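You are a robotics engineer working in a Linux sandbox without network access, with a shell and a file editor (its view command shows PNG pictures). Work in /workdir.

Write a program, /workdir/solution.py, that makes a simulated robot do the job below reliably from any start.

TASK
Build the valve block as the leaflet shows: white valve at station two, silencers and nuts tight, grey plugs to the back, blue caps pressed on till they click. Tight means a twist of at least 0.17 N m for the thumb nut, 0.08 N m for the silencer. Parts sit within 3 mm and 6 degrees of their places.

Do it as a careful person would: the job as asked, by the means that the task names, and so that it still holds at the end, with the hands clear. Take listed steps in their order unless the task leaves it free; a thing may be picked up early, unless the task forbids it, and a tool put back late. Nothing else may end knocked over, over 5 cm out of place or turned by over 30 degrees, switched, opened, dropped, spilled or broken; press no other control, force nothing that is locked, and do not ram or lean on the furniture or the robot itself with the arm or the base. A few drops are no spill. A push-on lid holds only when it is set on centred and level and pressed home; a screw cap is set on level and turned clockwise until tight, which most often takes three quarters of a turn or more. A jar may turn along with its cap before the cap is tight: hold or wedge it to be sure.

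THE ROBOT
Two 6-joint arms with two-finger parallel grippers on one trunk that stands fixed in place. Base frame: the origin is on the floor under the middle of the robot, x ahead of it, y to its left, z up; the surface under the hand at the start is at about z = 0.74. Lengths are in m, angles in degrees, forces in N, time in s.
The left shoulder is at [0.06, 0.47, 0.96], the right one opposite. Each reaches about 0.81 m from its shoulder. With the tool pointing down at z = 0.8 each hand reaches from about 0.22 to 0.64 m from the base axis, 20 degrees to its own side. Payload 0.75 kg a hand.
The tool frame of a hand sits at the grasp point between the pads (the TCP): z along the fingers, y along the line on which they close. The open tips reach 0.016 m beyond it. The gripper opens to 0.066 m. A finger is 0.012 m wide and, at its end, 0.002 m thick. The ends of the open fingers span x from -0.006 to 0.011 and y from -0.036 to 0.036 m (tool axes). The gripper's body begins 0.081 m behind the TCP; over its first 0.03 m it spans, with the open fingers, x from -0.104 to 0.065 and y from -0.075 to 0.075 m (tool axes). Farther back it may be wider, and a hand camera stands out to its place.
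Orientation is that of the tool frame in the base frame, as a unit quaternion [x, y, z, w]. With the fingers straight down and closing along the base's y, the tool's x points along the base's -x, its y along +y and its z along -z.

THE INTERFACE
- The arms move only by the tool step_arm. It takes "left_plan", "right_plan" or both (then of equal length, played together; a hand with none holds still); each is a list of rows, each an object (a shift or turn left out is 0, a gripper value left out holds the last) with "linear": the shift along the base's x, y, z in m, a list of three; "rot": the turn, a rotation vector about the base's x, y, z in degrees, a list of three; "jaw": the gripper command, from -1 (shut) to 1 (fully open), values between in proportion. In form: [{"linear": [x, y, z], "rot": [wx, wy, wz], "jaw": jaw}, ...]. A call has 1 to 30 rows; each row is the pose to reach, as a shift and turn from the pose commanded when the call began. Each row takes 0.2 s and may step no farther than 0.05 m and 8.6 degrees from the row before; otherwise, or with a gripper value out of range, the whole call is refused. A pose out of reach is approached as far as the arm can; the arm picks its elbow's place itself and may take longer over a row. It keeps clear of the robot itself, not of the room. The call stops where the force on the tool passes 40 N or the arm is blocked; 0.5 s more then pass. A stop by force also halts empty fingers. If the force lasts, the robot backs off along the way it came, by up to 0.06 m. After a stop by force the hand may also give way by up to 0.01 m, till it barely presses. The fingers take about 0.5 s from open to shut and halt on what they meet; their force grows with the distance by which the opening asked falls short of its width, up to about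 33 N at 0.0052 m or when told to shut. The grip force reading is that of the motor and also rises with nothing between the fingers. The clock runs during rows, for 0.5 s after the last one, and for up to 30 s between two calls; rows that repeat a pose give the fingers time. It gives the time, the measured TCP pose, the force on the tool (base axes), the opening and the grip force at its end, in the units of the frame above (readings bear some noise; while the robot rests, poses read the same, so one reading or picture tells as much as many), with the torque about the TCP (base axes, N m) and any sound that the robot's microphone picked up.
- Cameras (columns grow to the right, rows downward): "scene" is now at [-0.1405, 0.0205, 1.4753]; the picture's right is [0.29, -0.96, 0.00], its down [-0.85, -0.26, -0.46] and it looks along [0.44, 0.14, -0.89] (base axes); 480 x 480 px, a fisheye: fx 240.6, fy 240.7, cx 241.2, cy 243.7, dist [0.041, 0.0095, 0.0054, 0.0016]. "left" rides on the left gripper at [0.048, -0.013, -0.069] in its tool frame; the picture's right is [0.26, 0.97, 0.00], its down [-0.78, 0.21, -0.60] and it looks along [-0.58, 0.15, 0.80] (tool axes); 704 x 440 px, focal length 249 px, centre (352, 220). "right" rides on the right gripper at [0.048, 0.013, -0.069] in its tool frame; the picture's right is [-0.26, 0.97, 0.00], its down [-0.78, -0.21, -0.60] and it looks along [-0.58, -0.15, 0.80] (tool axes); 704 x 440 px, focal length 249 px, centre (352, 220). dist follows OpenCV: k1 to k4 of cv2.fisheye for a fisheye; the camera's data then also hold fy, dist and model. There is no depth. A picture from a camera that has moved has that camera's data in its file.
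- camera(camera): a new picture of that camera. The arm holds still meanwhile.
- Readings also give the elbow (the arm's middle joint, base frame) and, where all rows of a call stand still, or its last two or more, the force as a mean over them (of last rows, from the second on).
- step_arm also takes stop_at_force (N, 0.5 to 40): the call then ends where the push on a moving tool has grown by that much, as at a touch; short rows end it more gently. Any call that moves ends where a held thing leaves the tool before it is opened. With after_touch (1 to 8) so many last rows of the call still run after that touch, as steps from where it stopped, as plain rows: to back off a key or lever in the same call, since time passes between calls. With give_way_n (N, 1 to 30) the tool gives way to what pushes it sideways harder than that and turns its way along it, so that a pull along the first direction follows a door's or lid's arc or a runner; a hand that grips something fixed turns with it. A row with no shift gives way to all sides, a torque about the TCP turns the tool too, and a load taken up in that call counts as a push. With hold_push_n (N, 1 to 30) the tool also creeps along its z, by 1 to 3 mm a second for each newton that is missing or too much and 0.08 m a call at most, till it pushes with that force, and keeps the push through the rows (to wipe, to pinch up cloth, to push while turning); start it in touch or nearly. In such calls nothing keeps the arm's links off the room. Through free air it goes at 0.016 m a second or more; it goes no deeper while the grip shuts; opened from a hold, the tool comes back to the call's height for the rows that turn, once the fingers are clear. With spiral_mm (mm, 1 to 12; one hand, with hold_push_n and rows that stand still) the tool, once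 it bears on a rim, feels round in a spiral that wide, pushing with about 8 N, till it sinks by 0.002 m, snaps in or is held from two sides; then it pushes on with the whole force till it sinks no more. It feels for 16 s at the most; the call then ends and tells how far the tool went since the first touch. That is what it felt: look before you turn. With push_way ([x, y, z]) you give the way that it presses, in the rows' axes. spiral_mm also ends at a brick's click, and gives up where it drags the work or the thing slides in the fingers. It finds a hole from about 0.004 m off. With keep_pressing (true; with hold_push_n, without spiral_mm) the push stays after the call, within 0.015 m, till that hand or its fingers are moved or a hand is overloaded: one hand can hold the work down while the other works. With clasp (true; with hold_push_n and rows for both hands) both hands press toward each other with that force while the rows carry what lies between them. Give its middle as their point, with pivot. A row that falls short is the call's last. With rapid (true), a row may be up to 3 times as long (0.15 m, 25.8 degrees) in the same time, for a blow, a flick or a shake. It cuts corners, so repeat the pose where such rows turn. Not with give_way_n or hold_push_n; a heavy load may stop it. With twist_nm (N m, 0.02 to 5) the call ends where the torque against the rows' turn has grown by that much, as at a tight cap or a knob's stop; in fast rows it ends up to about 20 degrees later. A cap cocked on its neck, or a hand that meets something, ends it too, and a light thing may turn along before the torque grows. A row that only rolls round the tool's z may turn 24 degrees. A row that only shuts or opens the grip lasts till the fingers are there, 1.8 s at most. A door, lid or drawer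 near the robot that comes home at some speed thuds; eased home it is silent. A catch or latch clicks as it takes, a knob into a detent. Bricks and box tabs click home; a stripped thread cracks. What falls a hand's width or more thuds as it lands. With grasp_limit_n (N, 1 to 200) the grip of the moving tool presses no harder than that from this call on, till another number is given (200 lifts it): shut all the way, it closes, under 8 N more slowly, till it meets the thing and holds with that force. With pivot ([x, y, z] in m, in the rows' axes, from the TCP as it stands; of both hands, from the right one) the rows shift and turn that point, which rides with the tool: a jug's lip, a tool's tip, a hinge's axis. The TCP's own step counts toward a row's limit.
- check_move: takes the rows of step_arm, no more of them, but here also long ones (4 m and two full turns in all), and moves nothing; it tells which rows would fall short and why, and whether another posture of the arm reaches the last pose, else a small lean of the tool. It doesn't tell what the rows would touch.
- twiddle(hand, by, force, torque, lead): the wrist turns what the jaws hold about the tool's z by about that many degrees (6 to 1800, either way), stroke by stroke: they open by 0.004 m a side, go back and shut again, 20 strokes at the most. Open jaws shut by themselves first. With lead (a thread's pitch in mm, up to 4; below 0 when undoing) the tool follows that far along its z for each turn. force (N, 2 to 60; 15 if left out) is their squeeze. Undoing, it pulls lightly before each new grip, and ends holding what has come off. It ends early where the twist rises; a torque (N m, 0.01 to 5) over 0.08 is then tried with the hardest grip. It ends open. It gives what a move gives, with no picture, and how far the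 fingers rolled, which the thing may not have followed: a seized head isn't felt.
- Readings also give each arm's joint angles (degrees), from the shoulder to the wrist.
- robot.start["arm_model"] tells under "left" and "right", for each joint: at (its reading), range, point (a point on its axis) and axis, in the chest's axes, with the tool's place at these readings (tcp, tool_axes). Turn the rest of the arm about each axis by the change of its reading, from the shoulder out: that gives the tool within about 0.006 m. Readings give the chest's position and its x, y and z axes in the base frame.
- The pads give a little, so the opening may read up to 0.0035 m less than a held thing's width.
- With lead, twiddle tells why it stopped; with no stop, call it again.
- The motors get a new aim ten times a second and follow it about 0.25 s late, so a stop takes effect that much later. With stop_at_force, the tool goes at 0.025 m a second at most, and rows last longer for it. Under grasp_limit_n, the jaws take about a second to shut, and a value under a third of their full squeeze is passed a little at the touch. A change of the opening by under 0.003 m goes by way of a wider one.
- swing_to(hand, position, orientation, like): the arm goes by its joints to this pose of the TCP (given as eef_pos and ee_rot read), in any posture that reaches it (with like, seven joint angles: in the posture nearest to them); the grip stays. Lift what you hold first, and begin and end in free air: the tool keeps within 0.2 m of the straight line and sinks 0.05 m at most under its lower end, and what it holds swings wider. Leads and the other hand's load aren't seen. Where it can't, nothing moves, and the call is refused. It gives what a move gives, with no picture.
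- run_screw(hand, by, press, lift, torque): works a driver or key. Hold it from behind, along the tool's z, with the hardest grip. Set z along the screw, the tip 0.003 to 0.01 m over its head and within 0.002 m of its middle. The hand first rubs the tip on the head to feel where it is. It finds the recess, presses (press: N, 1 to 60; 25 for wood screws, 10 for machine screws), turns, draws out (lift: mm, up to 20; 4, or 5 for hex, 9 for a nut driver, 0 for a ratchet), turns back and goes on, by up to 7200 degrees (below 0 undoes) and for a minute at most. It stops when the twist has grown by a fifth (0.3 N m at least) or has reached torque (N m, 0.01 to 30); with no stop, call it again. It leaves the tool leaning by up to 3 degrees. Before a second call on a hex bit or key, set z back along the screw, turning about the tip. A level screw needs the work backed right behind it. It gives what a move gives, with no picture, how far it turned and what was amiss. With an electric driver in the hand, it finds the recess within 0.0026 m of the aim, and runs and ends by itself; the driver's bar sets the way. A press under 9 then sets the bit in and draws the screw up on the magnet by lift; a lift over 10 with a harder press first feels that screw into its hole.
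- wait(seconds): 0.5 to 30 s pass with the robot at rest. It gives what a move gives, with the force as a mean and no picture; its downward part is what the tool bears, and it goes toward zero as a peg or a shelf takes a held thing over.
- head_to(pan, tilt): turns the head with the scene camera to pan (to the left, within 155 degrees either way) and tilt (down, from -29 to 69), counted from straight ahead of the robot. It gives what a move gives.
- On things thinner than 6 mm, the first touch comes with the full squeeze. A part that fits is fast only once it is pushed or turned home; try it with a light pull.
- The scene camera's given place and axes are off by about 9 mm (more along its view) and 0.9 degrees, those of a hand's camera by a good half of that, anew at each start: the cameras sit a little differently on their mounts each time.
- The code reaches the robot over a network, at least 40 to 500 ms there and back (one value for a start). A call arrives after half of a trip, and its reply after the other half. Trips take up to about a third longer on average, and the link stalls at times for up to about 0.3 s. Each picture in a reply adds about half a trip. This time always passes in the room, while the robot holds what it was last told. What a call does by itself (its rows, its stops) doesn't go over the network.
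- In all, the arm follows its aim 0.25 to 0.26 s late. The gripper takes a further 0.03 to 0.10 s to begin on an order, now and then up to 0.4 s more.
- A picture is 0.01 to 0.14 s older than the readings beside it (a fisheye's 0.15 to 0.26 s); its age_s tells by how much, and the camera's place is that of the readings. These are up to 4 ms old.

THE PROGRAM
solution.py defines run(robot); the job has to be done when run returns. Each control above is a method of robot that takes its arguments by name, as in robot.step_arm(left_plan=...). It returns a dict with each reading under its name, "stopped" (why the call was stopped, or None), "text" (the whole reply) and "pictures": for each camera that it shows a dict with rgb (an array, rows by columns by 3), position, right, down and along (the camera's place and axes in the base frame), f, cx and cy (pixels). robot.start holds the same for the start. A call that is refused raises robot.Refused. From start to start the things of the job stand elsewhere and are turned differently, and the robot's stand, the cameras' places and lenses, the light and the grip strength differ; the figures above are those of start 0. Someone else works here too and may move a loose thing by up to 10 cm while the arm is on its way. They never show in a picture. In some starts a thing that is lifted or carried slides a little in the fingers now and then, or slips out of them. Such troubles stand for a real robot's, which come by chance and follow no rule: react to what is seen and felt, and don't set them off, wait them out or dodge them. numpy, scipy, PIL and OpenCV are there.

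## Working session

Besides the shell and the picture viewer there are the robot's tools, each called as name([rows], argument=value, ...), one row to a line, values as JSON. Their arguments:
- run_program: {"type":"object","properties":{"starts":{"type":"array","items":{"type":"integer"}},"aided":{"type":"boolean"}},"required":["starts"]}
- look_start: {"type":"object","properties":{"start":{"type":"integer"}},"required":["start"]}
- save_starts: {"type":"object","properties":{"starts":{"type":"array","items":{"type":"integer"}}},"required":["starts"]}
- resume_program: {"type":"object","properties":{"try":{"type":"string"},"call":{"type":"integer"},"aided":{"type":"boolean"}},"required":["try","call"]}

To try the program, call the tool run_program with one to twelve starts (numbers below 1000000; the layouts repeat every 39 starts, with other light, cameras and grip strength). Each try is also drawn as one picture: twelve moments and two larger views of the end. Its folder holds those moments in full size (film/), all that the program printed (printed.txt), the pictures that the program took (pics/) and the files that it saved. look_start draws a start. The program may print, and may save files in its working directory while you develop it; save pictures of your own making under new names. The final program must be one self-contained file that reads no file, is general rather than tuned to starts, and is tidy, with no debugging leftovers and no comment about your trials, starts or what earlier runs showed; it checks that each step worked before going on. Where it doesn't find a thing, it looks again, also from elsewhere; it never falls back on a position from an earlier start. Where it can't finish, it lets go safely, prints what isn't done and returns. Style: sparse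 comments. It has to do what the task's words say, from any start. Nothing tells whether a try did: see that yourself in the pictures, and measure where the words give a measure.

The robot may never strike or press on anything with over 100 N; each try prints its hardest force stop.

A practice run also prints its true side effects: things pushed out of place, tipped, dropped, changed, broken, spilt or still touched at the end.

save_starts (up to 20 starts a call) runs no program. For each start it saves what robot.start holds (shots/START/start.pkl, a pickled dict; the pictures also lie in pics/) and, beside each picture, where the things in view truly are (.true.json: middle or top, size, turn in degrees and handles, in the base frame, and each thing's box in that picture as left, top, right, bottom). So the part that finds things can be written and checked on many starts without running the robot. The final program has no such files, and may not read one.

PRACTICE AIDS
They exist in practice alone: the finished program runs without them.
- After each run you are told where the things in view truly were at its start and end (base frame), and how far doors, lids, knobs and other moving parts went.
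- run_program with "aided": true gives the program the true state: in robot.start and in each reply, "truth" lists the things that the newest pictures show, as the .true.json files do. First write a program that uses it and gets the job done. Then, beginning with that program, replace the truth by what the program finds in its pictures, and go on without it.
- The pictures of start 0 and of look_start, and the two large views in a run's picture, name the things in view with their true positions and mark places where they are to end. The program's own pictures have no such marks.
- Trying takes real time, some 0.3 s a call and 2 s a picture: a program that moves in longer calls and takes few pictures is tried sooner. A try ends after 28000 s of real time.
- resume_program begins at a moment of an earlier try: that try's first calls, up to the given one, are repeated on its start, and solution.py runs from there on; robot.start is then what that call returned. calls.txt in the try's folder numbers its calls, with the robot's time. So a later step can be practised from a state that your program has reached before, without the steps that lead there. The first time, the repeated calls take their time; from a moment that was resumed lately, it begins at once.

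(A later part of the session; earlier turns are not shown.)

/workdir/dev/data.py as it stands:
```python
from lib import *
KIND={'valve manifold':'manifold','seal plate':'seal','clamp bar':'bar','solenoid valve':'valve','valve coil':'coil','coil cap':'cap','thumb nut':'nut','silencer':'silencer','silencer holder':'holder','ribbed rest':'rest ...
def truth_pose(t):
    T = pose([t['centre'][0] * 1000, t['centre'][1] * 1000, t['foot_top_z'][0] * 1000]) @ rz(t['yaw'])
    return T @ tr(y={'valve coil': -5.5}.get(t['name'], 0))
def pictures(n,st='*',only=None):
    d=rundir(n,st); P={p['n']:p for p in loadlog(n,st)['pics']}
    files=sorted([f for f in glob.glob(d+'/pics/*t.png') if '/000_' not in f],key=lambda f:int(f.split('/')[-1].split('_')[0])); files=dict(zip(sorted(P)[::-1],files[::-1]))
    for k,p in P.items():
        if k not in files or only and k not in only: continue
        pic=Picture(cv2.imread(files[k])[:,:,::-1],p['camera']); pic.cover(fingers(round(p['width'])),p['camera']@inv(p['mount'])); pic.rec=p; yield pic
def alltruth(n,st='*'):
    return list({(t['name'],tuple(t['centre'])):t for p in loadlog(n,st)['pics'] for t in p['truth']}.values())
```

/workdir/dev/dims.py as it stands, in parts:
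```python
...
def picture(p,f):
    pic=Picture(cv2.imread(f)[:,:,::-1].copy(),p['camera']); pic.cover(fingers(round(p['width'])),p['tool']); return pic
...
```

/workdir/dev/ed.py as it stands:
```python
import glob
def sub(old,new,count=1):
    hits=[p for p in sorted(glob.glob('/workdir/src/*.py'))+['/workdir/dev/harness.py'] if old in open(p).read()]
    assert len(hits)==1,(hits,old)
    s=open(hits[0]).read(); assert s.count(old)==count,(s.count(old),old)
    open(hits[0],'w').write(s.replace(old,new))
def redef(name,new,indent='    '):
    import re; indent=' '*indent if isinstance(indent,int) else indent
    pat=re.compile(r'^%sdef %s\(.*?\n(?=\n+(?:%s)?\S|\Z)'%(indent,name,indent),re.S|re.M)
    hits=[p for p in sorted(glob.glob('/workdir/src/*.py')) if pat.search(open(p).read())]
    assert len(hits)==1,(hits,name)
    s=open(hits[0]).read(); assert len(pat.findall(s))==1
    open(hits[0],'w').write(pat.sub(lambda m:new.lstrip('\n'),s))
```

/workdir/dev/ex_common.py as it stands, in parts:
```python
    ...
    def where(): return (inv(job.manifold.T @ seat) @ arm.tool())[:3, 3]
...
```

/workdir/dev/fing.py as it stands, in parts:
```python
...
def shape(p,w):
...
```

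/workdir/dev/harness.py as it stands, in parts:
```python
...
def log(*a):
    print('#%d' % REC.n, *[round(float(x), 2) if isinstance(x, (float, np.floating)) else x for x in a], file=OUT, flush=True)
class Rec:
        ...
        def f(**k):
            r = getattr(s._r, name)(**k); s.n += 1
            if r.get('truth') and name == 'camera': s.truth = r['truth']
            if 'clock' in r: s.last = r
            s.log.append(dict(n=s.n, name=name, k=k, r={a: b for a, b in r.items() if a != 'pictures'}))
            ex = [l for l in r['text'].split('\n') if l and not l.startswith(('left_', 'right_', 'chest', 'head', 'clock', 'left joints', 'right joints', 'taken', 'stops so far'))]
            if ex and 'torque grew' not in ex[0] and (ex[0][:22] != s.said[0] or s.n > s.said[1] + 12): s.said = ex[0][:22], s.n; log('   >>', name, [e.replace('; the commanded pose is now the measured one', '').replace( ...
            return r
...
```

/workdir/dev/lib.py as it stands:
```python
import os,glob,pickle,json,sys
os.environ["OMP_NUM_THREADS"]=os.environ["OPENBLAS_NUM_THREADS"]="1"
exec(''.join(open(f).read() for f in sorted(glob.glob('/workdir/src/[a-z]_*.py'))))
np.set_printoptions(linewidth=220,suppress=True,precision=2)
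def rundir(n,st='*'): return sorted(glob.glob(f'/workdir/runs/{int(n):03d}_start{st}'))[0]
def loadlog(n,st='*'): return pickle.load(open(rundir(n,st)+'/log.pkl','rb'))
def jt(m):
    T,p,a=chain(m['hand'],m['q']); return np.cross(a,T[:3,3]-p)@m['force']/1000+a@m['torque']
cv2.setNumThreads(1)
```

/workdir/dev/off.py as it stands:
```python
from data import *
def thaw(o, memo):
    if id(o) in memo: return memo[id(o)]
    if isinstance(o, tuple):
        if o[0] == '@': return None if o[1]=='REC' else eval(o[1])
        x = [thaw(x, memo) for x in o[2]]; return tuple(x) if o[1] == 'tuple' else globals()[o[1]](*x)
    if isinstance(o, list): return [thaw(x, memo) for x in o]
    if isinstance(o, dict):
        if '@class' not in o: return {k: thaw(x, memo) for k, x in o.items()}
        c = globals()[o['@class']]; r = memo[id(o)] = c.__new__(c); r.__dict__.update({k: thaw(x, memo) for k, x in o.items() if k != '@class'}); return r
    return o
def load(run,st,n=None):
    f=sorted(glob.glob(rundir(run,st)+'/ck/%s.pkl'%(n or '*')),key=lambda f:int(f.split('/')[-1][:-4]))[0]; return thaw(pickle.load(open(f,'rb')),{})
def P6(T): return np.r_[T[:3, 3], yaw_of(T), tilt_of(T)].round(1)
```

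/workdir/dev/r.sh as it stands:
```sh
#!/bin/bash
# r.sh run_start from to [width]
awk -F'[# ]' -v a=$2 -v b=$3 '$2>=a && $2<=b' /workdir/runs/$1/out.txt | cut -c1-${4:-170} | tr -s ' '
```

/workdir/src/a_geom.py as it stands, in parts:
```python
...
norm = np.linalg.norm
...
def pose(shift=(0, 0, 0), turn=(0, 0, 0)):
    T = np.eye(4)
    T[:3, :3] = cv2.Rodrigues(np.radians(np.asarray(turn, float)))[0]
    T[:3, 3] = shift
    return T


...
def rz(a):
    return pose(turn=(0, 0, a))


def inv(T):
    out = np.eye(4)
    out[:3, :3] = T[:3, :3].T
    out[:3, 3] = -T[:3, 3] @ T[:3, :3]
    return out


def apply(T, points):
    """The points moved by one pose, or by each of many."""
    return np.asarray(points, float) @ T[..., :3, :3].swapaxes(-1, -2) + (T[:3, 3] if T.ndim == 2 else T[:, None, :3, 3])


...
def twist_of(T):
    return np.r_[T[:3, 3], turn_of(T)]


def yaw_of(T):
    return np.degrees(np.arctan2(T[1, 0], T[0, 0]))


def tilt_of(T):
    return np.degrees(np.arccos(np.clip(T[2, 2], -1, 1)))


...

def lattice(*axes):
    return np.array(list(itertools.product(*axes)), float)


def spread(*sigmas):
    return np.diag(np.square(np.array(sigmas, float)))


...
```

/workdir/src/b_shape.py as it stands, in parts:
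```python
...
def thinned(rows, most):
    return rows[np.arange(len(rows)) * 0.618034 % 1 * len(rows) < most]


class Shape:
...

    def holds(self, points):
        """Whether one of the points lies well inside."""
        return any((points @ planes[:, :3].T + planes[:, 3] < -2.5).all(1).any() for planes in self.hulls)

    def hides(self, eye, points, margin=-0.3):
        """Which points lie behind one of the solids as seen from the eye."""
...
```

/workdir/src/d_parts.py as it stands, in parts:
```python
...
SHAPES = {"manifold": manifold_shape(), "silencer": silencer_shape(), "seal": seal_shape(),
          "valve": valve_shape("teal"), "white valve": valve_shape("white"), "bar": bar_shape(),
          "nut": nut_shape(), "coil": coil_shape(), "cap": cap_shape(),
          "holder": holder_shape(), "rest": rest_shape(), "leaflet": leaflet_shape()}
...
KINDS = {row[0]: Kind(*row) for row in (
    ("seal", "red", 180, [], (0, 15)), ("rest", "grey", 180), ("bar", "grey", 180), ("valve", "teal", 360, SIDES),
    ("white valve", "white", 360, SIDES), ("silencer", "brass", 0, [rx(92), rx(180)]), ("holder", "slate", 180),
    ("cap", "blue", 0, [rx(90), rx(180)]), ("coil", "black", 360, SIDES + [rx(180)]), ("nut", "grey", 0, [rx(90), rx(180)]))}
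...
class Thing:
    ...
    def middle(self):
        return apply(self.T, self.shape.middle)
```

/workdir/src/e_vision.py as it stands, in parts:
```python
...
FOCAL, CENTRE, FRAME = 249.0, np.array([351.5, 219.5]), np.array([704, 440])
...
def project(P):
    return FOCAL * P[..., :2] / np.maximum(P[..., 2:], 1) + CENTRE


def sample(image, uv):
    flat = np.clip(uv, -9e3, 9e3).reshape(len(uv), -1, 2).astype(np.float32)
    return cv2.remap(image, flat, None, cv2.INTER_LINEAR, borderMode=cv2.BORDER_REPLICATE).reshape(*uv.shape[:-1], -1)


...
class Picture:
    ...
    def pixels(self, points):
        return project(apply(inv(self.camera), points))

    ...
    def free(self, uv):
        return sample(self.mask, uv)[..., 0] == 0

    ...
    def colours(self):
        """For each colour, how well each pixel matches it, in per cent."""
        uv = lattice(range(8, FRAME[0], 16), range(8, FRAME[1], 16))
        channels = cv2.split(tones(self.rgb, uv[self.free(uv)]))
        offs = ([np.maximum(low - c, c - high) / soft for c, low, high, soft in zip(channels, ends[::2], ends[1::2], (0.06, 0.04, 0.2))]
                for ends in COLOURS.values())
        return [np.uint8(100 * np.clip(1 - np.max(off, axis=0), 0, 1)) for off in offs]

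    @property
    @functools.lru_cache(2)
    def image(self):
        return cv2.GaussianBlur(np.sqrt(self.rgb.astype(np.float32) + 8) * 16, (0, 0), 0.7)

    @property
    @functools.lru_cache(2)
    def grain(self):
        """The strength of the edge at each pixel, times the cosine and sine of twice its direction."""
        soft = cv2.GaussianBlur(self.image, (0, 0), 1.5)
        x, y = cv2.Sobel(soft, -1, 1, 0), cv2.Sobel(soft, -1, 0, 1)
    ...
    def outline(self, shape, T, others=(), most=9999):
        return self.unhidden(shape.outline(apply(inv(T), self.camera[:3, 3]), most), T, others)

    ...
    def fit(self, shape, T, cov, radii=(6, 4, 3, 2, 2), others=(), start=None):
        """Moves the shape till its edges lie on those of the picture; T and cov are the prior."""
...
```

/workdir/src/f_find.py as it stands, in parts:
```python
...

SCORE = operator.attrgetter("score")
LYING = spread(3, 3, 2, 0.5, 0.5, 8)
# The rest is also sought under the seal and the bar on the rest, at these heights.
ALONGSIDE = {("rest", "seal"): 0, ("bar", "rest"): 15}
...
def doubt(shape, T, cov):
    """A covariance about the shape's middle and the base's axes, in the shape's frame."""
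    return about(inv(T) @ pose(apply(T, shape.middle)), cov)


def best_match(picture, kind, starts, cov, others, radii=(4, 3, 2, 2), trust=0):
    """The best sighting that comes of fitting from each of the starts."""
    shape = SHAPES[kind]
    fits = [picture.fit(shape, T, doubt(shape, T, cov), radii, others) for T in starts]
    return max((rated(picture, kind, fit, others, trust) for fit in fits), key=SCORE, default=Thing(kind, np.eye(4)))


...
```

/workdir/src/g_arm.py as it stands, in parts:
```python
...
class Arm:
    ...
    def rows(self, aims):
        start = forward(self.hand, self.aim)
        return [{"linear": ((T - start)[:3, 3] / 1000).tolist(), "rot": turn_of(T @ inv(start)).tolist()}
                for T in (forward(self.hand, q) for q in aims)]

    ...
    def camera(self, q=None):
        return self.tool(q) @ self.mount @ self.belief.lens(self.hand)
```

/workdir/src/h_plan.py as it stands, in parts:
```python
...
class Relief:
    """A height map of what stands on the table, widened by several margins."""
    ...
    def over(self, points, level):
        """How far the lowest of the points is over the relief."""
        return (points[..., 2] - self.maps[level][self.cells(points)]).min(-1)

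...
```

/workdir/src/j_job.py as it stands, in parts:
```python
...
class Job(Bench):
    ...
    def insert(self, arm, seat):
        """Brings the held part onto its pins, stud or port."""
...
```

View /tmp/a.png

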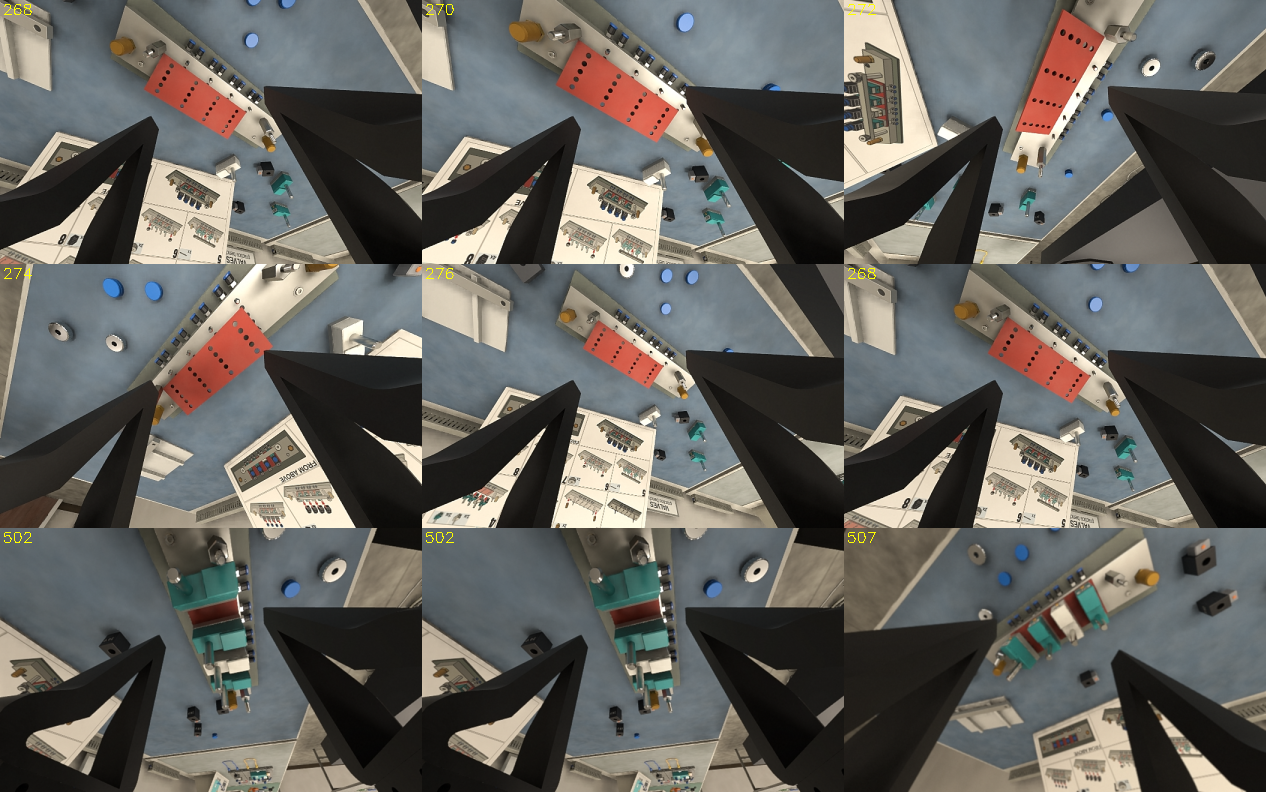

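```bash
cd /workdir/dev; ./r.sh 043_start53 41 470 130 | grep -v "locate True\|picked True" | uniq | cut -c1-130; echo; ./r.sh 043_start37 1040 1062;  ./r.sh 043_start56 1200 1230
```

```text
#42 SITE [591.8 26.1 740. -93.4 0. ] -> [421.8 26.1 740. -90. 0. ] ['cap', 'cap', 'cap', 'cap', 'coil', 'coil', 'nut', 'n
#42 CK 105 cpu 89 mb 242
#42 MOVE cap left w 18 [366. 82. 740. 0. 0.] lean 0 -> [410. 260. 740. 0. 0.] lean 0 [-30. 32. 107. -4. 41. -3.]
#67 MOVE cap left w 18 [433. 31. 740. -0. 0.] lean 8 -> [510. 370. 740. 60. 0.] lean 8 [-12. 35. 100. -1. 37. -17.]
#88 MOVE cap left w 18 [485. 35. 740. 0. 0.] lean 8 -> [400. 230. 740. 0. 0.] lean 8 [-33. 30. 111. -10. 32. 30.]
#109 MOVE cap left w 18 [479. 135. 740. -0. 0.] lean 0 -> [440. 350. 740. -30. 0.] lean 0 [-17. 31. 110. -4. 40. 41.]
#131 MOVE coil left w 22 [355. 36. 740. 56. 0.] lean 15 -> [644. 230. 740. -90. 0.] lean 15 [-24. 60. 49. 4. 58. 150.]
#144 held 0.47 [ 1. -0.1 2.7 0.1 -0.5 -0.3]
#153 no way coil
#153 MOVE nut right w 24 [417. -20. 740. 0. 0.] lean 0 -> [ 460. -200. 740. -30. 0.] lean 0 [33. 41. 88. 3. 51. 4.]
#168 home 9 [ -0.4 1. -62. 0.1 -0.1 -0.1] [0.2 1.7 0.4 0.6 0.4 0.1]
#186 no way coil
#186 MOVE nut right w 24 [ 467. -141. 740. -0. 0.] lean 0 -> [ 500. -180. 740. 0. 0.] lean 0 [32. 48. 73. 3. 59. 3.
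#208 no way coil
#208 TROUBLE there is no way to handle a part
#213 SITE [589.2 26.8 740. -93. 0. ] -> [419.2 26.8 740. -90. 0. ] ['coil']
#213 MOVE coil left w 22 [446. 194. 739. 145. 0.] lean 38 -> [ 685. 133. 740. -120. 0.] lean 38 [-27. 66. 44. -6. 33. 
#225 home 8 [-21.8 -26.9 -48.1 -0.5 0.3 -0.2] [ 0.2 -0.5 -2. 0.4 0.3 -0.1]
#239 DRAG (-98, -16) [-65. -7. 0.]
#254 manifold left q 0.66 seen 742 [-6.19 3.36 0.25 0.01 0.01 0.21]
#254 dragged [-69. 0. 0.] [547.2 34.2 740. -76.9 0. ]
#254 DRAG (98, -16) [-70. 13. 0.]
#271 manifold right q 0.79 seen 761 [ 5.82 3.4 0.1 0.02 0.02 -0.47]
#271 dragged [-62. -4. 0.] [510.7 28.5 740. -91.5 0. ]
#271 DRAG (-98, -16) [-65. -3. 0.]
#289 manifold left q 0.7 seen 742 [-6.13 3.46 0.18 -0.01 0.01 0.39]
#289 dragged [-71. -1. 0.] [467. 35.5 740. -75. 0. ]
#289 DRAG (98, -16) [-59. -4. 0.]
#307 manifold right q 0.82 seen 756 [ 5.74 2.74 0.3 -0.01 -0. -0.58]
#307 dragged [-63. -12. 0.] [429.6 22.8 740. -90. 0. ]
#307 SITE [429.6 22.8 740. -90. 0. ]
#307 MOVE silencer right w 16 [ 477. -263. 740. -0. 0.] lean 0 -> [350. 0. 740. 30. 0.] lean 0 [57. 51. 62. 3. 67. -2.
#328 MOVE silencer left w 16 [350. 1. 740. 30. 0.] lean 0 -> seat -134.0 lean 0 [-38. 38. 83. -4. 59. -12.]
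#345 no manifold 0.4
#345 TROUBLE the manifold isn't where it was
#363 SITE [429.3 22.8 740. -90.1 0. ]
#363 MOVE silencer left w 16 [340. 40. 740. 30. 0.] lean 0 -> seat -134.0 lean 0 [-38. 38. 83. -4. 59. -11.]
#377 no manifold 0.4
#377 TROUBLE the manifold isn't where it was
#393 SITE [429.1 23.1 740. -90. 0. ]
#393 MOVE silencer left w 16 [351. -2. 740. 30. 0.] lean 0 -> seat -134.0 lean 0 [-38. 38. 83. -4. 59. -11.]
#407 at [ -1.3 -0.9 25.1 -61.2 0.7] truth [ 0. 0. 24. 73. 1.] F [-0. -1. 3.]
#414 home 7 [ 0.9 -1.3 -18.1 -0.5 -0.4 0. ] [ 0.5 -0.5 -3.9 0.1 -0. -0. ]
#417 no manifold 0.39
#417 TROUBLE the manifold isn't where it was
#420 manifold left q 0.67 seen 556 [-1.45 -4. 0.05 -0. 0.02 1.7 ]
#422 held 0.7 [ 0.7 0.2 0.2 0.1 1.7 -0. ]
#434 SITE [424.5 24.6 740. -88.3 0. ]
#434 MOVE silencer left w 16 [340. 39. 740. 30. 0.] lean 0 -> seat -134.0 lean 0 [-39. 37. 85. -4. 58. -14.]
#447 at [ -2.5 -0.4 22.6 -63.2 0.2] truth [-1.8 -0.3 22. 72. 1. ] F [ 1. -1. 3.]
#454 home 7 [ 0.5 -2.5 -15.6 0. -0.2 0. ] [ 0.5 -0. -3. 0.1 -0.2 0.2]
#457 no manifold 0.37
#457 TROUBLE the manifold isn't where it was
#458 >> step_arm ['stopped in row 6 (left hand): the arm was blocked (hand on something outside)']
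#458 TROUBLE the arm was stopped on its way
#463 manifold left q 0.69 seen 692 [-1.88 -6.6 0.09 -0. -0. 2.69]
#467 found silencer 0.73 [415. 160. 769. -0. 0.]
#467 SITE [417.4 26.3 740. -85.5 0. ]
#467 MOVE silencer left w 16 [415. 160. 769. -0. 0.] lean 0 -> seat -134.0 lean 0 [-40. 35. 89. -4. 56. 13.]

#1040 picked True 0.72 w 36.1 [-2.3 -0. 0.3 -0. -0.3 -0. ]
#1043 at [-0.6 -1.3 51.8 0.3 0.3] truth [-1.8 -0.5 52. 2. 1. ] F [ 2. -4. 2.]
#1057 held 0.44 [-0.1 0. 0.2 -0.1 0. -0.2]
#1057 no manifold 0.35
#1057 TROUBLE the manifold isn't where it was
#1200 picked True 0.72 w 16.8 [ 0.2 0. 0.3 -0.1 0.1 0. ]
#1203 held 0.74 [ 0.3 0. -0. -0.1 2. 0. ]
#1203 at [ -1.6 1.2 22.3 -60.1 1.8] truth [ -1.8 1.8 22. 122. 0. ] F [2. 0. 5.]
#1212 home 9 [ 1.3 1.5 -15.3 1.5 -1. -0. ] [-0.9 -0.3 -2.5 0.3 0.2 0. ]
#1214 >> step_arm ['heard: snap']
#1217 held 0.73 [ 0.2 0.1 -0.3 -0. 1.7 0. ]
#1217 at [ 0.5 -0.5 0.3 -60.3 1.5] truth [ 0.3 -0.1 0. 122. 1. ] F [-1. 0. 17.]
#1222 SITS cap 0.65 [-0.7 -0. 3.5 -0. 0.3] truth [-60.8 12.8 92. 122. 0. ]
#1224 SITS cap 0.55 [-0.9 0.2 3.5 0. 0.4] truth [-60.8 12.8 92. 122. 0. ]
#1226 SITS cap 0.76 [-0.6 -0.6 3.2 -0. 0.3] truth [-60.8 12.8 92. 122. 0. ]
#1228 SITS cap 0.68 [-0.6 0.6 3.5 -0. 0.3] truth [-60.8 12.8 92. 122. 0. ]
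#1228 TROUBLE the cap doesn't sit right
#1230 SITE [ 401.5 -157. 740. 86.5 0. ]
#1230 MOVE cap right w 18 [ 386. -216. 832. 26. 0.] lean 0 -> seat -60.0 lean 0 [ 40. 23. 101. -5. 55. 15.]
```

```bash
cd /workdir/dev; ./r.sh 043_start59 41 1700 120 | grep "MOVE\|False\|SITE\|home [1-9][0-9]" | sed 's/\] lean \([0-9]*\) \[.*/] \1/' | cut -c1-100 | sed -n 8,62p
```

```text
#194 MOVE silencer left w 16 [330. 1. 740. 60. 0.] lean 0 -> seat -134.0 lean 0 [-46. 49. 63. -4. 68
#291 MOVE silencer right w 16 [ 309. -211. 740. -30. 0.] lean 0 -> seat 134.0 lean 0 [37. 34. 91. -3
#331 home 10 [-0.5 -1.1 -8.6 0.3 -1.7 0.5] [-0.2 -0.3 -0.9 0.3 0.2 -0.1]
#350 home 12 [-3.7 -1.5 -2.4 0.1 0.1 -0. ] [ 0.9 0.4 -1.7 0.1 0.2 -0.1]
#382 MOVE seal right w 56 [ 549. -373. 755. 102. 0.] lean 0 -> seat 0.0 lean 0 [ 50. 49. 67. -3. 63.
#413 MOVE valve left w 56 [443. 261. 740. 88. 0.] lean 7 -> seat -60.0 lean 8 [ -51. 53. 52. -9. 68.
#445 home 10 [ 1.6 0.8 -15. -0.1 -0.3 -0.1] [-0.7 -0.3 -2.9 0.1 -0.2 -0.1]
#456 MOVE white valve left w 22 [ 638. 125. 740. -159. 0.] lean 30 -> seat -20.0 lean 30 [-64. 58. 4
#511 home 10 [ 2. -0.9 -14.5 -0.4 -0.6 0.2] [ 0.8 -0.5 0.3 -0.4 -0.5 -0. ]
#532 MOVE valve left w 56 [498. 369. 739. 98. 0.] lean 22 -> seat 20.0 lean 23 [ -52. 62. 38. -18. 6
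#562 MOVE valve left w 22 [519. 196. 740. -2. 0.] lean 15 -> [ 510. 50. 740. -120. 0.] 15
#583 MOVE valve left w 22 [ 511. 49. 740. -120. 0.] lean 15 -> [ 480. 210. 740. -120. 0.] 15
#607 MOVE valve left w 22 [ 483. 209. 740. -120. 0.] lean 15 -> [ 510. 50. 740. -120. 0.] 15
#629 MOVE valve left w 22 [ 511. 50. 740. -120. 0.] lean 15 -> [ 480. 210. 740. -120. 0.] 15
#650 MOVE valve left w 22 [ 481. 209. 740. -120. 0.] lean 15 -> [ 510. 50. 740. -120. 0.] 15
#672 MOVE valve left w 22 [ 511. 49. 740. -120. 0.] lean 15 -> [ 480. 210. 740. -120. 0.] 15
#699 MOVE valve left w 22 [ 479. 210. 740. -120. 0.] lean 15 -> [ 510. 50. 740. -120. 0.] 15
#722 MOVE valve left w 22 [ 510. 50. 740. -120. 0.] lean 15 -> [ 480. 210. 740. -120. 0.] 15
#742 MOVE valve left w 22 [ 480. 210. 740. -120. 0.] lean 15 -> [ 510. 50. 740. -120. 0.] 15
#770 MOVE valve left w 22 [ 511. 50. 740. -120. 0.] lean 15 -> [ 480. 210. 740. -120. 0.] 15
#795 MOVE valve left w 22 [ 482. 208. 740. -120. 0.] lean 15 -> [ 510. 50. 740. -120. 0.] 15
#818 MOVE valve left w 22 [ 511. 48. 740. -120. 0.] lean 15 -> [ 480. 210. 740. -120. 0.] 15
#844 MOVE valve left w 22 [ 481. 210. 740. -120. 0.] lean 15 -> [ 510. 50. 740. -120. 0.] 15
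#865 MOVE valve left w 22 [ 511. 48. 740. -120. 0.] lean 15 -> [ 480. 210. 740. -120. 0.] 15
#885 MOVE valve left w 22 [ 481. 210. 740. -120. 0.] lean 15 -> [ 510. 50. 740. -120. 0.] 15
#909 MOVE valve left w 22 [ 512. 49. 740. -120. 0.] lean 15 -> [ 460. 150. 740. -120. 0.] 15
#931 MOVE valve left w 22 [ 461. 149. 740. -120. 0.] lean 15 -> [ 510. 50. 740. -120. 0.] 15
#952 MOVE valve left w 22 [ 511. 50. 740. -120. 0.] lean 15 -> [ 480. 210. 740. -120. 0.] 15
#973 MOVE valve left w 22 [ 481. 210. 740. -120. 0.] lean 15 -> [ 510. 50. 740. -120. 0.] 15
#994 MOVE valve left w 22 [ 510. 51. 740. -120. 0.] lean 15 -> [ 480. 210. 740. -120. 0.] 15
#1016 MOVE valve left w 22 [ 481. 208. 740. -120. 0.] lean 15 -> [ 510. 50. 740. -120. 0.] 15
#1040 MOVE valve left w 22 [ 511. 49. 740. -120. 0.] lean 15 -> [ 480. 210. 740. -120. 0.] 15
#1066 MOVE valve left w 22 [ 481. 210. 740. -120. 0.] lean 15 -> [ 510. 50. 740. -120. 0.] 15
#1085 MOVE valve right w 56 [ 512. 48. 740. -120. 0.] lean 30 -> seat 60.0 lean 30 [ 34. 32. 100. 39
#1113 MOVE bar right w 16 [ 480. -387. 755. 102. 0.] lean 0 -> seat 0.0 lean 0 [ 51. 43. 69. -3. 66.
#1142 MOVE nut right w 24 [ 301. -154. 740. -0. 0.] lean 7 -> [320. 70. 740. -30. 0.] 8
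#1164 MOVE nut left w 24 [320. 69. 740. -30. 0.] lean 0 -> seat -98.0 lean 0 [-52. 47. 57. -4. 75. 6
#1276 MOVE nut right w 24 [ 328. -270. 740. -0. 0.] lean 0 -> seat 98.0 lean 0 [43. 29. 92. -3. 58. 
#1396 MOVE coil left w 22 [394. 168. 739. 84. 0.] lean 15 -> seat -60.0 lean 15 [-57. 51. 52. 9. 68.
#1427 MOVE coil right w 37 [ 298. 126. 739. -119. 0.] lean 23 -> seat -20.0 lean 23 [ 45. 38. 81. 19
#1458 MOVE coil left w 22 [528. 131. 739. 172. 0.] lean 8 -> [297. 75. 740. -30. 0.] 8
#1482 MOVE coil right w 22 [297. 76. 740. -30. 0.] lean 8 -> seat 20.0 lean 8 [ 50. 38. 78. -10. 58.
#1518 MOVE coil right w 37 [ 592. -61. 740. -119. 0.] lean 30 -> seat 60.0 lean 30 [ 34. 28. 102. 38
#1556 MOVE cap right w 18 [299. 31. 740. 0. 0.] lean 8 -> seat -60.0 lean 8 [53. 48. 55. -2. 68. -6.
#1586 MOVE cap right w 18 [ 340. -331. 740. -90. 0.] lean 0 -> seat -20.0 lean 0 [51. 47. 57. -3. 75
#1615 MOVE cap right w 18 [310. -39. 740. -0. 0.] lean 0 -> seat 20.0 lean 0 [ 48. 40. 70. -3. 69. -
#1642 MOVE cap right w 18 [311. -97. 740. -0. 0.] lean 0 -> seat 60.0 lean 0 [ 45. 34. 80. -3. 64. -
```

```bash
cd /workdir/dev; python show.py 043:53 2 0.9 345 457; cp /tmp/a.png /tmp/b.png;  python show.py 043:37 1 0.9 1057; cp /tmp/a.png /tmp/c.png; python show.py 043:56 1 2.7 1226 crop=240,80,475,227; python -c "
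import cv2,numpy as np
b,c,a=[cv2.imread('/tmp/%s.png'%x) for x in 'bca']
cv2.imwrite('/tmp/a.png',np.vstack([b,np.hstack([c,cv2.resize(a,c.shape[1::-1])])]))"
```

```text
(no output)
```

View /tmp/a.png

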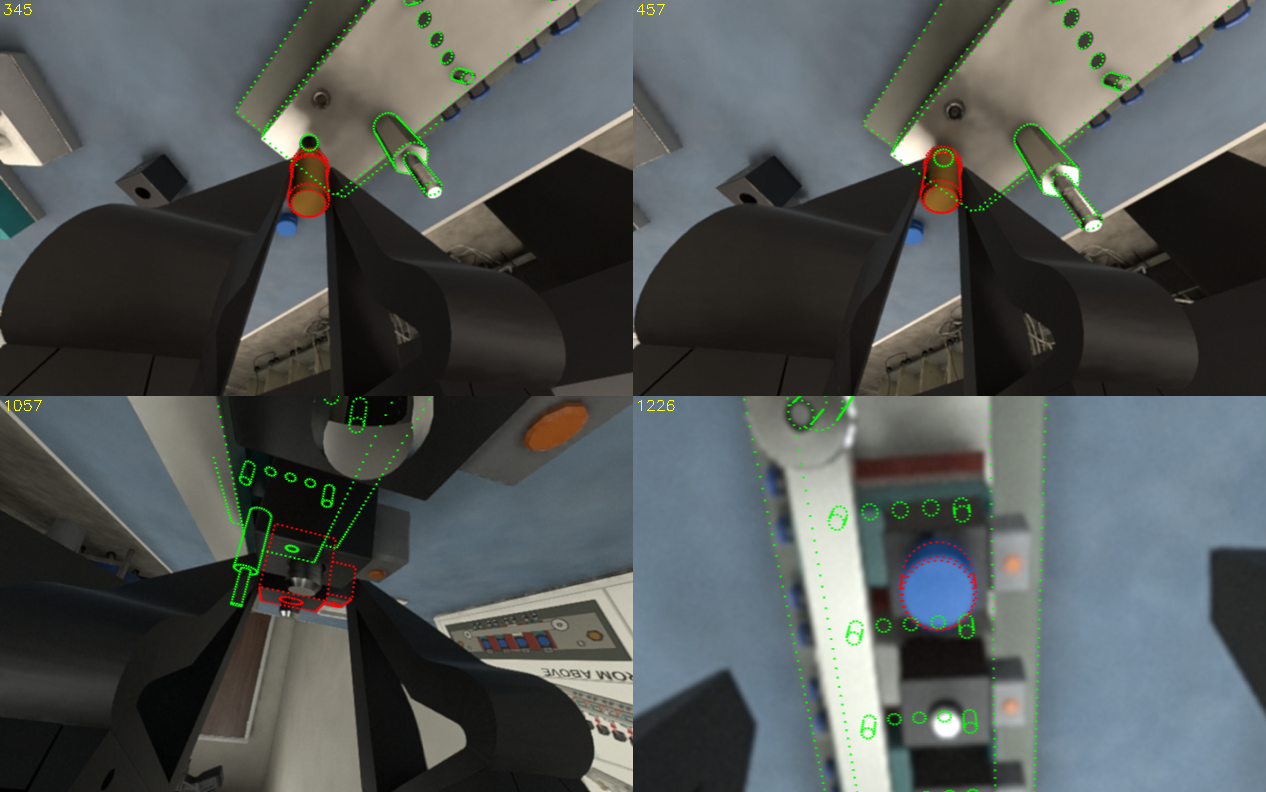

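```bash
cd /workdir/dev; rm -rf ../src_bak6; cp -r ../src ../src_bak7; cat > /tmp/e.py <<'E'
import sys; sys.path.insert(0,'/workdir/dev')
from ed import *
redef('hides','''
    def free_way(self, eye, points):
        """How much of the way from the eye to each point lies before the solids."""
        way = np.ones(len(points))
        for planes in self.hulls:
            start = (planes[:, :3] @ eye + planes[:, 3] + 0.3)[:, None]
            slope = planes[:, :3] @ (points - eye).T
            t = -start / np.where(np.abs(slope) < 1e-9, 1e-9, slope)
            enters, leaves = np.where(slope < 0, t, 0).max(0), np.where(slope >= 0, t, 1).min(0)
            way = np.where(enters < np.minimum(leaves, way), enters, way)
        return way

    def hides(self, eye, points):
        return self.free_way(eye, points) < 1
''')
sub('''    def holds(self, points):
        """Whether one of the points lies well inside."""
        return any((points @ planes[:, :3].T + planes[:, 3] < -2.5).all(1).any() for planes in self.hulls)

''','')
redef('strays','''
class Hunt:
    """Seeks a fallen part in several pictures at once; it may lie in any way and on anything."""

    def __init__(self, pictures, kind, known):
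        self.pictures, self.kind, self.known, self.shape = pictures, kind, known, SHAPES[kind]
        self.edges, self.skin = thinned(self.shape.edges, 110), thinned(self.shape.skin, 50)
        self.depths = [self.depth_map(picture) for picture in pictures]

    def depth_map(self, picture):
        """How far the known things are from the camera, at every third pixel."""
        v, u = np.mgrid[:FRAME[1]:3, :FRAME[0]:3]
        far = 600 * np.c_[(np.c_[u.ravel(), v.ravel()] - CENTRE) / FOCAL, np.ones(u.size)]
        cameras = [inv(thing.T) @ picture.camera for thing in self.known]
        ways = [thing.shape.free_way(T[:3, 3], apply(T, far)) for thing, T in zip(self.known, cameras)]
        return np.float32(600 * np.min(ways, axis=0)).reshape(u.shape)

    def tallies(self, picture, depths, poses):
        """For the edges and the skin at each pose: how much matches, is in sight and faces the camera."""
        def seen(rows):
            P, *vectors = (np.float32(rows[:, k:k + 3]) @ turns for k in range(0, rows.shape[1] - 2, 3))
            P += shifts
            uv = project(P)
            return P, uv, picture.free(uv) & (P[..., 2] < sample(depths, uv / 3)[..., 0] - 1.5), vectors

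        poses = np.float32(inv(picture.camera) @ poses)
        turns, shifts = poses[:, :3, :3].swapaxes(1, 2), poses[:, None, :3, 3]
        P, uv, clear, (tangent, one, other) = seen(self.edges)
        weight = self.edges[:, 13] * (np.minimum(dot(P, one), dot(P, other)) < 0)
        x, y = np.moveaxis(tangent[..., :2] * P[..., 2:] - P[..., :2] * tangent[..., 2:], 2, 0)
        grain = sample(picture.grain, uv)
        match = np.maximum(0, grain[..., 0] * (y * y - x * x) - grain[..., 1] * 2 * x * y) / (x * x + y * y + 1e-6)
        found = [dot(weight, match * clear), dot(weight, clear), weight.sum(1)]
        P, uv, clear, (normal,) = seen(self.skin)
        weight = self.skin[:, 6] * np.maximum(0, -dot(P, normal) / np.maximum(P[..., 2], 50))
        match = sum(sample(picture.colours[int(c)], uv)[..., 0] * (self.skin[:, 7] == c) / 100 for c in set(self.skin[:, 7]))
        return np.array(found + [dot(weight, match * clear), dot(weight, clear), weight.sum(1)])

    def scores(self, poses):
        lots = np.array_split(poses, 1 + len(poses) // 500)
        t = sum(np.hstack([self.tallies(*view, lot) for lot in lots]) for view in zip(self.pictures, self.depths)) + 1e-6
        return (0.1 + t[0] / (t[1] + 0.2 * t[2])) * (0.05 + (t[3] / (t[4] + 0.3 * t[5])) ** 2)

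    def shaken(self, poses, shift, turn):
        changes = np.tile(np.eye(4), (len(poses), 1, 1))
        changes[:, :3, :3] = Rotation.from_rotvec(turn * RANDOM.normal(size=(len(poses), 3)), degrees=True).as_matrix()
        changes[:, :3, 3] = shift * RANDOM.normal(size=(len(poses), 3))
        return poses @ pose(self.shape.middle) @ changes @ pose(-self.shape.middle)

    def guesses(self, point):
        """Lets the part come down in many ways round the point and improves on the likeliest."""
        relief, lots = Relief(self.known), []
        rests = np.array([pose(point) @ rz(yaw) @ rest for yaw in range(360) for rest in KINDS[self.kind].rests])
        for scatter, turn in 3 * list(itertools.product((20, 35, 60), (0, 0, 8, 20, 35))):
            poses = self.shaken(RANDOM.choice(rests, 800), 0, turn)
            poses[:, :2, 3] += scatter * RANDOM.normal(size=(len(poses), 2))
            poses[:, 2, 3] -= relief.over(apply(poses, self.edges[:, :3]), 0)
            lots.append(poses)
        poses = np.vstack(lots)
        scores = self.scores(poses)
        for count, step in zip(np.geomspace(400, 40, 12).astype(int), np.geomspace(4, 1, 12)):
            parents = poses[np.argsort(-scores)[:count]]
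            steps = np.tile(np.linspace(0, step, 24), count)[:, None]
            poses = self.shaken(np.repeat(parents, 24, 0), steps, steps * 90 / self.shape.radius)
            scores = self.scores(poses)
            best = 24 * np.arange(count) + scores.reshape(count, 24).argmax(1)
            poses, scores = poses[best], scores[best]
        unlike = []
        for T in poses[np.argsort(-scores)]:
            if all(abs(apply(T - other, self.shape.points)).max() > 4 for other in unlike):
                unlike.append(T)
        return unlike[:10]

    def sighting(self, T, cov):
        """Fits the part in all the pictures together."""
        for radius in (5, 4, 3, 2):
            prior, floor = (doubt(self.shape, T, c) for c in (cov, spread(1, 1, 1, 0, 0, 0)))
            fits = [picture.fit(self.shape, T, prior, (radius, 2), self.known) for picture in self.pictures]
            weights = [np.linalg.solve(np.eye(6) + fit.information @ floor, fit.information) + 0.01 * np.eye(6) for fit in fits]
            x = np.linalg.solve(sum(weights), sum(w @ twist_of(inv(T) @ fit.T) for w, fit in zip(weights, fits)))
            T = T @ pose(x[:3], x[3:])
        scores = [best_match(picture, self.kind, [T], spread(*[0.5] * 6), self.known, (2, 2)).score for picture in self.pictures]
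        return Thing(self.kind, T, np.average(scores, weights=[fit.seen ** 2 + 1 for fit in fits]))

    def sightings(self, point, likely):
        level = likely + [thing.T for picture in self.pictures for thing in sightings(picture, self.kind, self.known) if thing.score > 0.25]
        for T in self.guesses(point):
            thing = self.sighting(T, spread(3, 3, 3, 6, 6, 6))
            thing.score *= 0.9
            yield thing
            rest = min(KINDS[self.kind].rests, key=lambda rest: tilt_of(thing.T @ inv(rest)))
            if tilt_of(thing.T @ inv(rest)) < 20:
                flat = rz(yaw_of(thing.T @ inv(rest))) @ rest
                level.append(pose(thing.middle() - apply(flat, self.shape.middle)) @ flat)
        yield from (self.sighting(T, spread(3, 3, 2, 0.1, 0.1, 6)) for T in level)
''',0)
sub('''def lattice(*axes):''','''def dot(a, b):
    return np.einsum("...k,...k", a, b)


def lattice(*axes):''')
sub('''SCORE = operator.attrgetter("score")
''','''SCORE = operator.attrgetter("score")
RANDOM = np.random.default_rng(0)
''')
sub('''    @functools.lru_cache(2)
    def image''','''    @functools.lru_cache(4)
    def image''')
sub('''    @functools.lru_cache(2)
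    def grain''','''    @functools.lru_cache(4)
    def grain''')
E
python /tmp/e.py
cat > hunt.py <<'E'
from off import *
import time
def case(run,st,a,b,kind,point=None,drop=None,show=None):
    ps=[p for p in pictures(run,st,range(a,b+1))][-4:]
    known=[Thing(k,T) for k,T,m,h in ps[0].rec['things']]
    tt=[t for p in ps for t in p.rec['truth'] if KIND.get(t['name'])==kind.split()[-1]]
    if drop is not None:
        d=min((t for t in known if t.kind==kind),key=lambda t:norm(t.middle()[:2]-drop)); known.remove(d); point=d.middle()[:2]+RANDOM.normal(size=2)*15
    if point is None:
        c=ps[0].camera; r=c[:3,:3]@[0,-.3,1]; point=(c[:3,3]+r*(740-c[2,3])/r[2])[:2]
    t0=time.time(); found=sorted(Hunt(ps,kind,known).sightings(np.r_[point,740],[]),key=SCORE,reverse=True); f=found[0]
    tru=min(tt,key=lambda t:norm(np.array(t['centre'])*1000-f.middle())) if tt else None
    other=max([t.score for t in found if norm(t.middle()-f.middle())>8],default=0)
    print(run,st,kind,len(ps),'%.0fs'%(time.time()-t0),'score %.2f next %.2f'%(f.score,other),f.middle().round(),P6(f.T)[3:],'|',(d.middle().round(),P6(d.T)[3:]) if drop is not None else tru and ((np.array(tru['centre'])*1000).round(),tru['yaw'],tru['tilt']),flush=True)
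    ims=[]
    for p in ps:
        im=p.rgb[:,:,::-1].copy(); c=p.pixels(f.middle()); im=cv2.resize(cv2.getRectSubPix(im,(156,100),tuple(map(float,c))),None,fx=2,fy=2)
        for u in p.pixels(apply(f.T,p.outline(f.shape,f.T,known)[:,:3])): cv2.circle(im,tuple(np.clip((u-c)*2+(155.5,99.5),-999,999).round().astype(int).tolist()),0,(0,255,255))
        ims.append(im)
    return np.hstack(ims+[ims[0]*0]*(4-len(ims)))
if __name__=='__main__':
    cv2.imwrite('/tmp/a.png',np.vstack([case(*c) for c in eval(sys.argv[1])]))
E
for s in 28:502:520 53:660:680 55:408:420 37:448:456; do IFS=: read a b c <<< $s; python - <<E
import pickle
print($a,[p['n'] for p in pickle.load(open('/workdir/runs/043_start$a/log.pkl','rb'))['pics'] if $b<p['n']<$c])
E
done
```

```text
28 [507, 511, 513, 515, 517]
53 [666, 668, 670, 672, 674, 676, 678]
55 [413, 415, 417, 419]
37 [452, 454]
```

```bash
cd /workdir/dev; timeout 500 python hunt.py "[('043',47,270,276,'seal'),('043',53,668,674,'seal'),('043',28,511,517,'valve'),('043',55,415,419,'valve'),('043',37,452,454,'seal')]"
```

```text
043 47 seal 4 9s score 0.86 next 0.00 [426. -53. 782.] [-90.8  20.8] | (array([413., -58., 782.]), -91.0, 21)
043 53 seal 4 8s score 0.89 next 0.00 [419.  14. 772.] [89.6  0. ] | (array([418.,  12., 772.]), -90.0, 0)
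043 28 valve 4 13s score 0.55 next 0.25 [424. -30. 806.] [-92.2  34.1] | (array([416., -37., 807.]), -93.0, 34)
043 55 valve 3 9s score 0.55 next 0.23 [ 570. -189.  750.] [-77.   90.1] | (array([ 567., -193.,  751.]), -50.0, 90)
043 37 seal 2 6s score 0.85 next 0.14 [ 495. -122.  747.] [82.9  6.9] | (array([ 499., -125.,  747.]), 83.0, 7)
```

View /tmp/a.png

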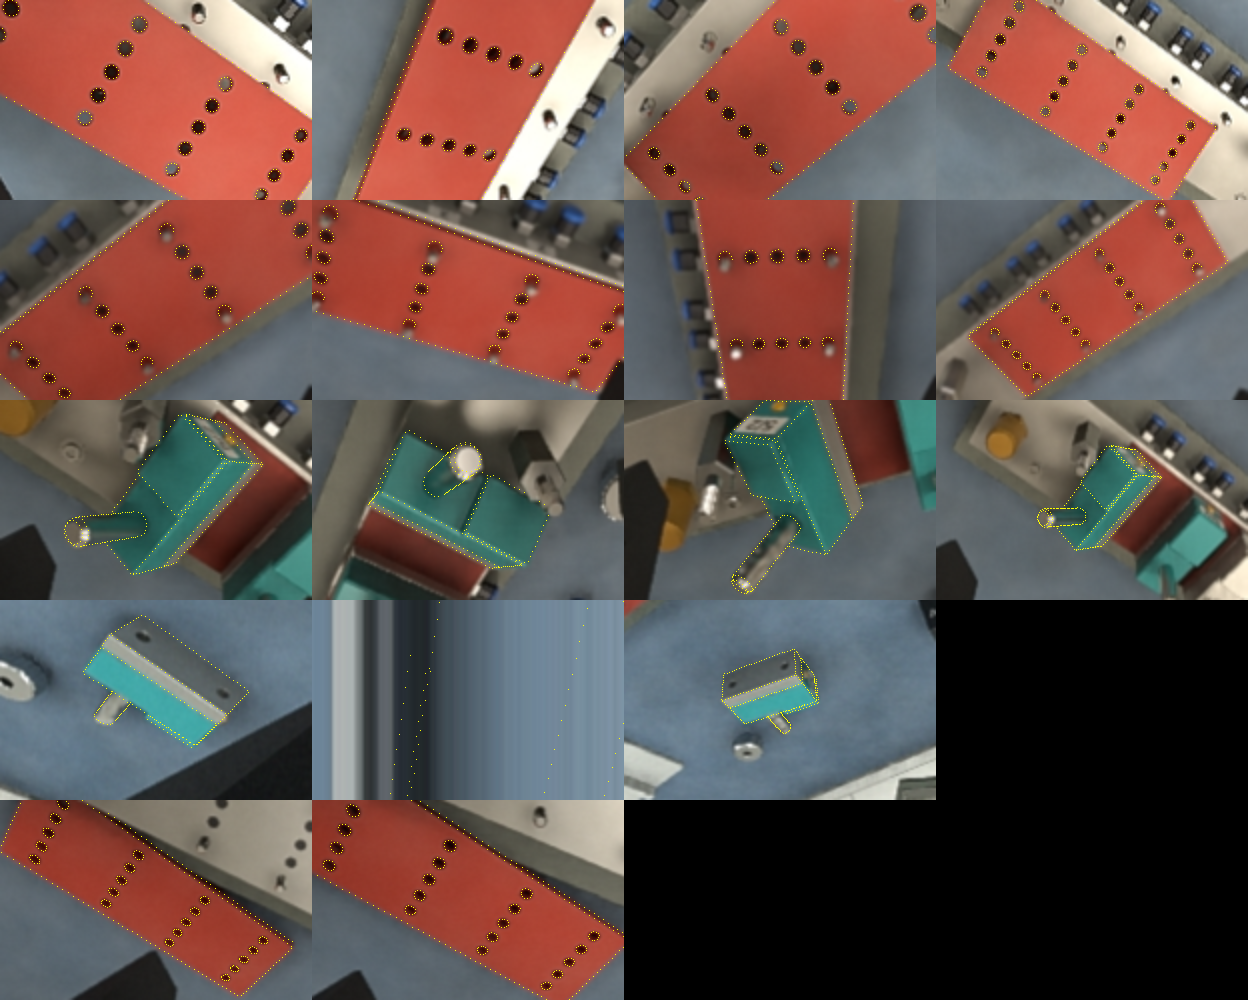

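```bash
cd /workdir/dev; (timeout 500 python hunt.py "[('043',28,511,517,k) for k in ('nut','bar','white valve','coil','cap','silencer')]+[('043',56,1222,1228,k) for k in ('nut','coil','white valve','bar')]" > /tmp/neg.txt 2>&1 &); sleep 30; timeout 500 python hunt.py "[('043',56,1222,1228,k,None,(400,-230)) for k in ('nut','bar','coil','silencer')]+[('043',28,511,517,k,None,(400,-50)) for k in ('white valve','silencer','nut','cap','coil')]"; cat /tmp/neg.txt | cut -c1-90
```

```text
043 56 nut 4 8s score 0.29 next 0.26 [ 415. -201.  819.] [111.  69.] | (array([ 412., -255.,  826.]), array([-33.5,   0. ]))
043 56 bar 4 12s score 0.69 next 0.63 [ 417. -154.  819.] [86.7  1.8] | (array([ 418., -158.,  814.]), array([86.5,  0. ]))
043 56 coil 4 11s score 0.16 next 0.13 [ 392. -125.  847.] [-101.1   29.4] | (array([ 381., -215.,  818.]), array([86.5,  0. ]))
043 56 silencer 4 11s score 0.53 next 0.00 [ 386. -290.  782.] [-99.7   0.1] | (array([ 386., -290.,  781.]), array([-3.5,  0. ]))
043 28 white valve 4 10s score 0.38 next 0.20 [423.  71. 806.] [-89.8   0.7] | (array([422.,  71., 806.]), array([-90.5,   0. ]))
043 28 silencer 4 9s score 0.66 next 0.00 [429. -83. 781.] [161.2   0.1] | (array([429., -83., 781.]), array([29.5,  0. ]))
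043 28 nut 4 10s score 0.76 next 0.18 [349. -46. 748.] [-165.6    0.9] | (array([345., -47., 747.]), array([-0.,  0.]))
043 28 cap 4 10s score 0.52 next 0.32 [317.  64. 746.] [-65.    0.2] | (array([320.,  20., 746.]), array([0., 0.]))
043 28 coil 4 14s score 0.77 next 0.34 [577.  37. 752.] [-0.8  0.1] | (array([572.,  36., 753.]), array([0.5, 0. ]))
043 28 nut 4 11s score 0.77 next 0.28 [349. -46. 748.] [-169.2    0.7] | (array([278.,   6
043 28 bar 4 9s score 0.47 next 0.28 [ 508. -277.  760.] [74.   0.4] | (array([ 500., -285
043 28 white valve 4 10s score 0.18 next 0.14 [412.  55. 811.] [100. 124.] | (array([416.,
043 28 coil 4 11s score 0.20 next 0.14 [566.  28. 766.] [-67.9  31.3] | (array([569.,  28.
043 28 cap 4 8s score 0.52 next 0.33 [317.  64. 746.] [-174.7    0.1] | (array([311.,  58.
043 28 silencer 4 11s score 0.40 next 0.21 [428. -83. 790.] [100.7 179.1] | (array([426., 
043 56 nut 4 9s score 0.28 next 0.27 [ 419. -127.  821.] [82.  69.8] | (array([430., -56.,
043 56 coil 4 9s score 0.18 next 0.16 [ 395. -129.  839.] [-144.3   88.3] | (array([ 391.,
043 56 white valve 4 9s score 0.22 next 0.12 [ 521. -361.  776.] [66.9 94.8] | (array([ 40
043 56 bar 4 13s score 0.70 next 0.64 [ 416. -155.  820.] [-93.2   4.1] | (array([ 424., -
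```

```bash
cd /workdir/dev; cat > ovl.py <<'E'
from off import *
r=sys.argv[1].split(':'); ims=[]; sc=float(sys.argv[2]); x0,y0,x1,y1=eval(sys.argv[3])
for p in pictures(r[0],r[1],[int(a) for a in sys.argv[4:]]):
    known=[Thing(k,T) for k,T,m,h in p.rec['things']]; im=cv2.resize(p.rgb[:,:,::-1],None,fx=sc,fy=sc,interpolation=cv2.INTER_CUBIC)
    for t in known:
        if t.kind=='leaflet': continue
        E=p.outline(t.shape,t.T,[o for o in known if o is not t])
        for u in (p.pixels(apply(t.T,E[:,:3])) if len(E) else []): cv2.circle(im,tuple(np.clip((u+.5)*sc-.5,-9999,9999).round().astype(int).tolist()),0,(0,255,0) if t.kind=='manifold' else (0,0,255),2)
    ims.append(im[int(y0*sc):int(y1*sc),int(x0*sc):int(x1*sc)])
ims+=[ims[0]*0]*(len(ims)%2)
cv2.imwrite('/tmp/a.png',np.vstack([np.hstack(ims[i:i+2]) for i in range(0,len(ims),2)]))
E
python ovl.py 043:56 1.8 180,0,530,280 1222 1224 1226 1228
```

```text
(no output)
```

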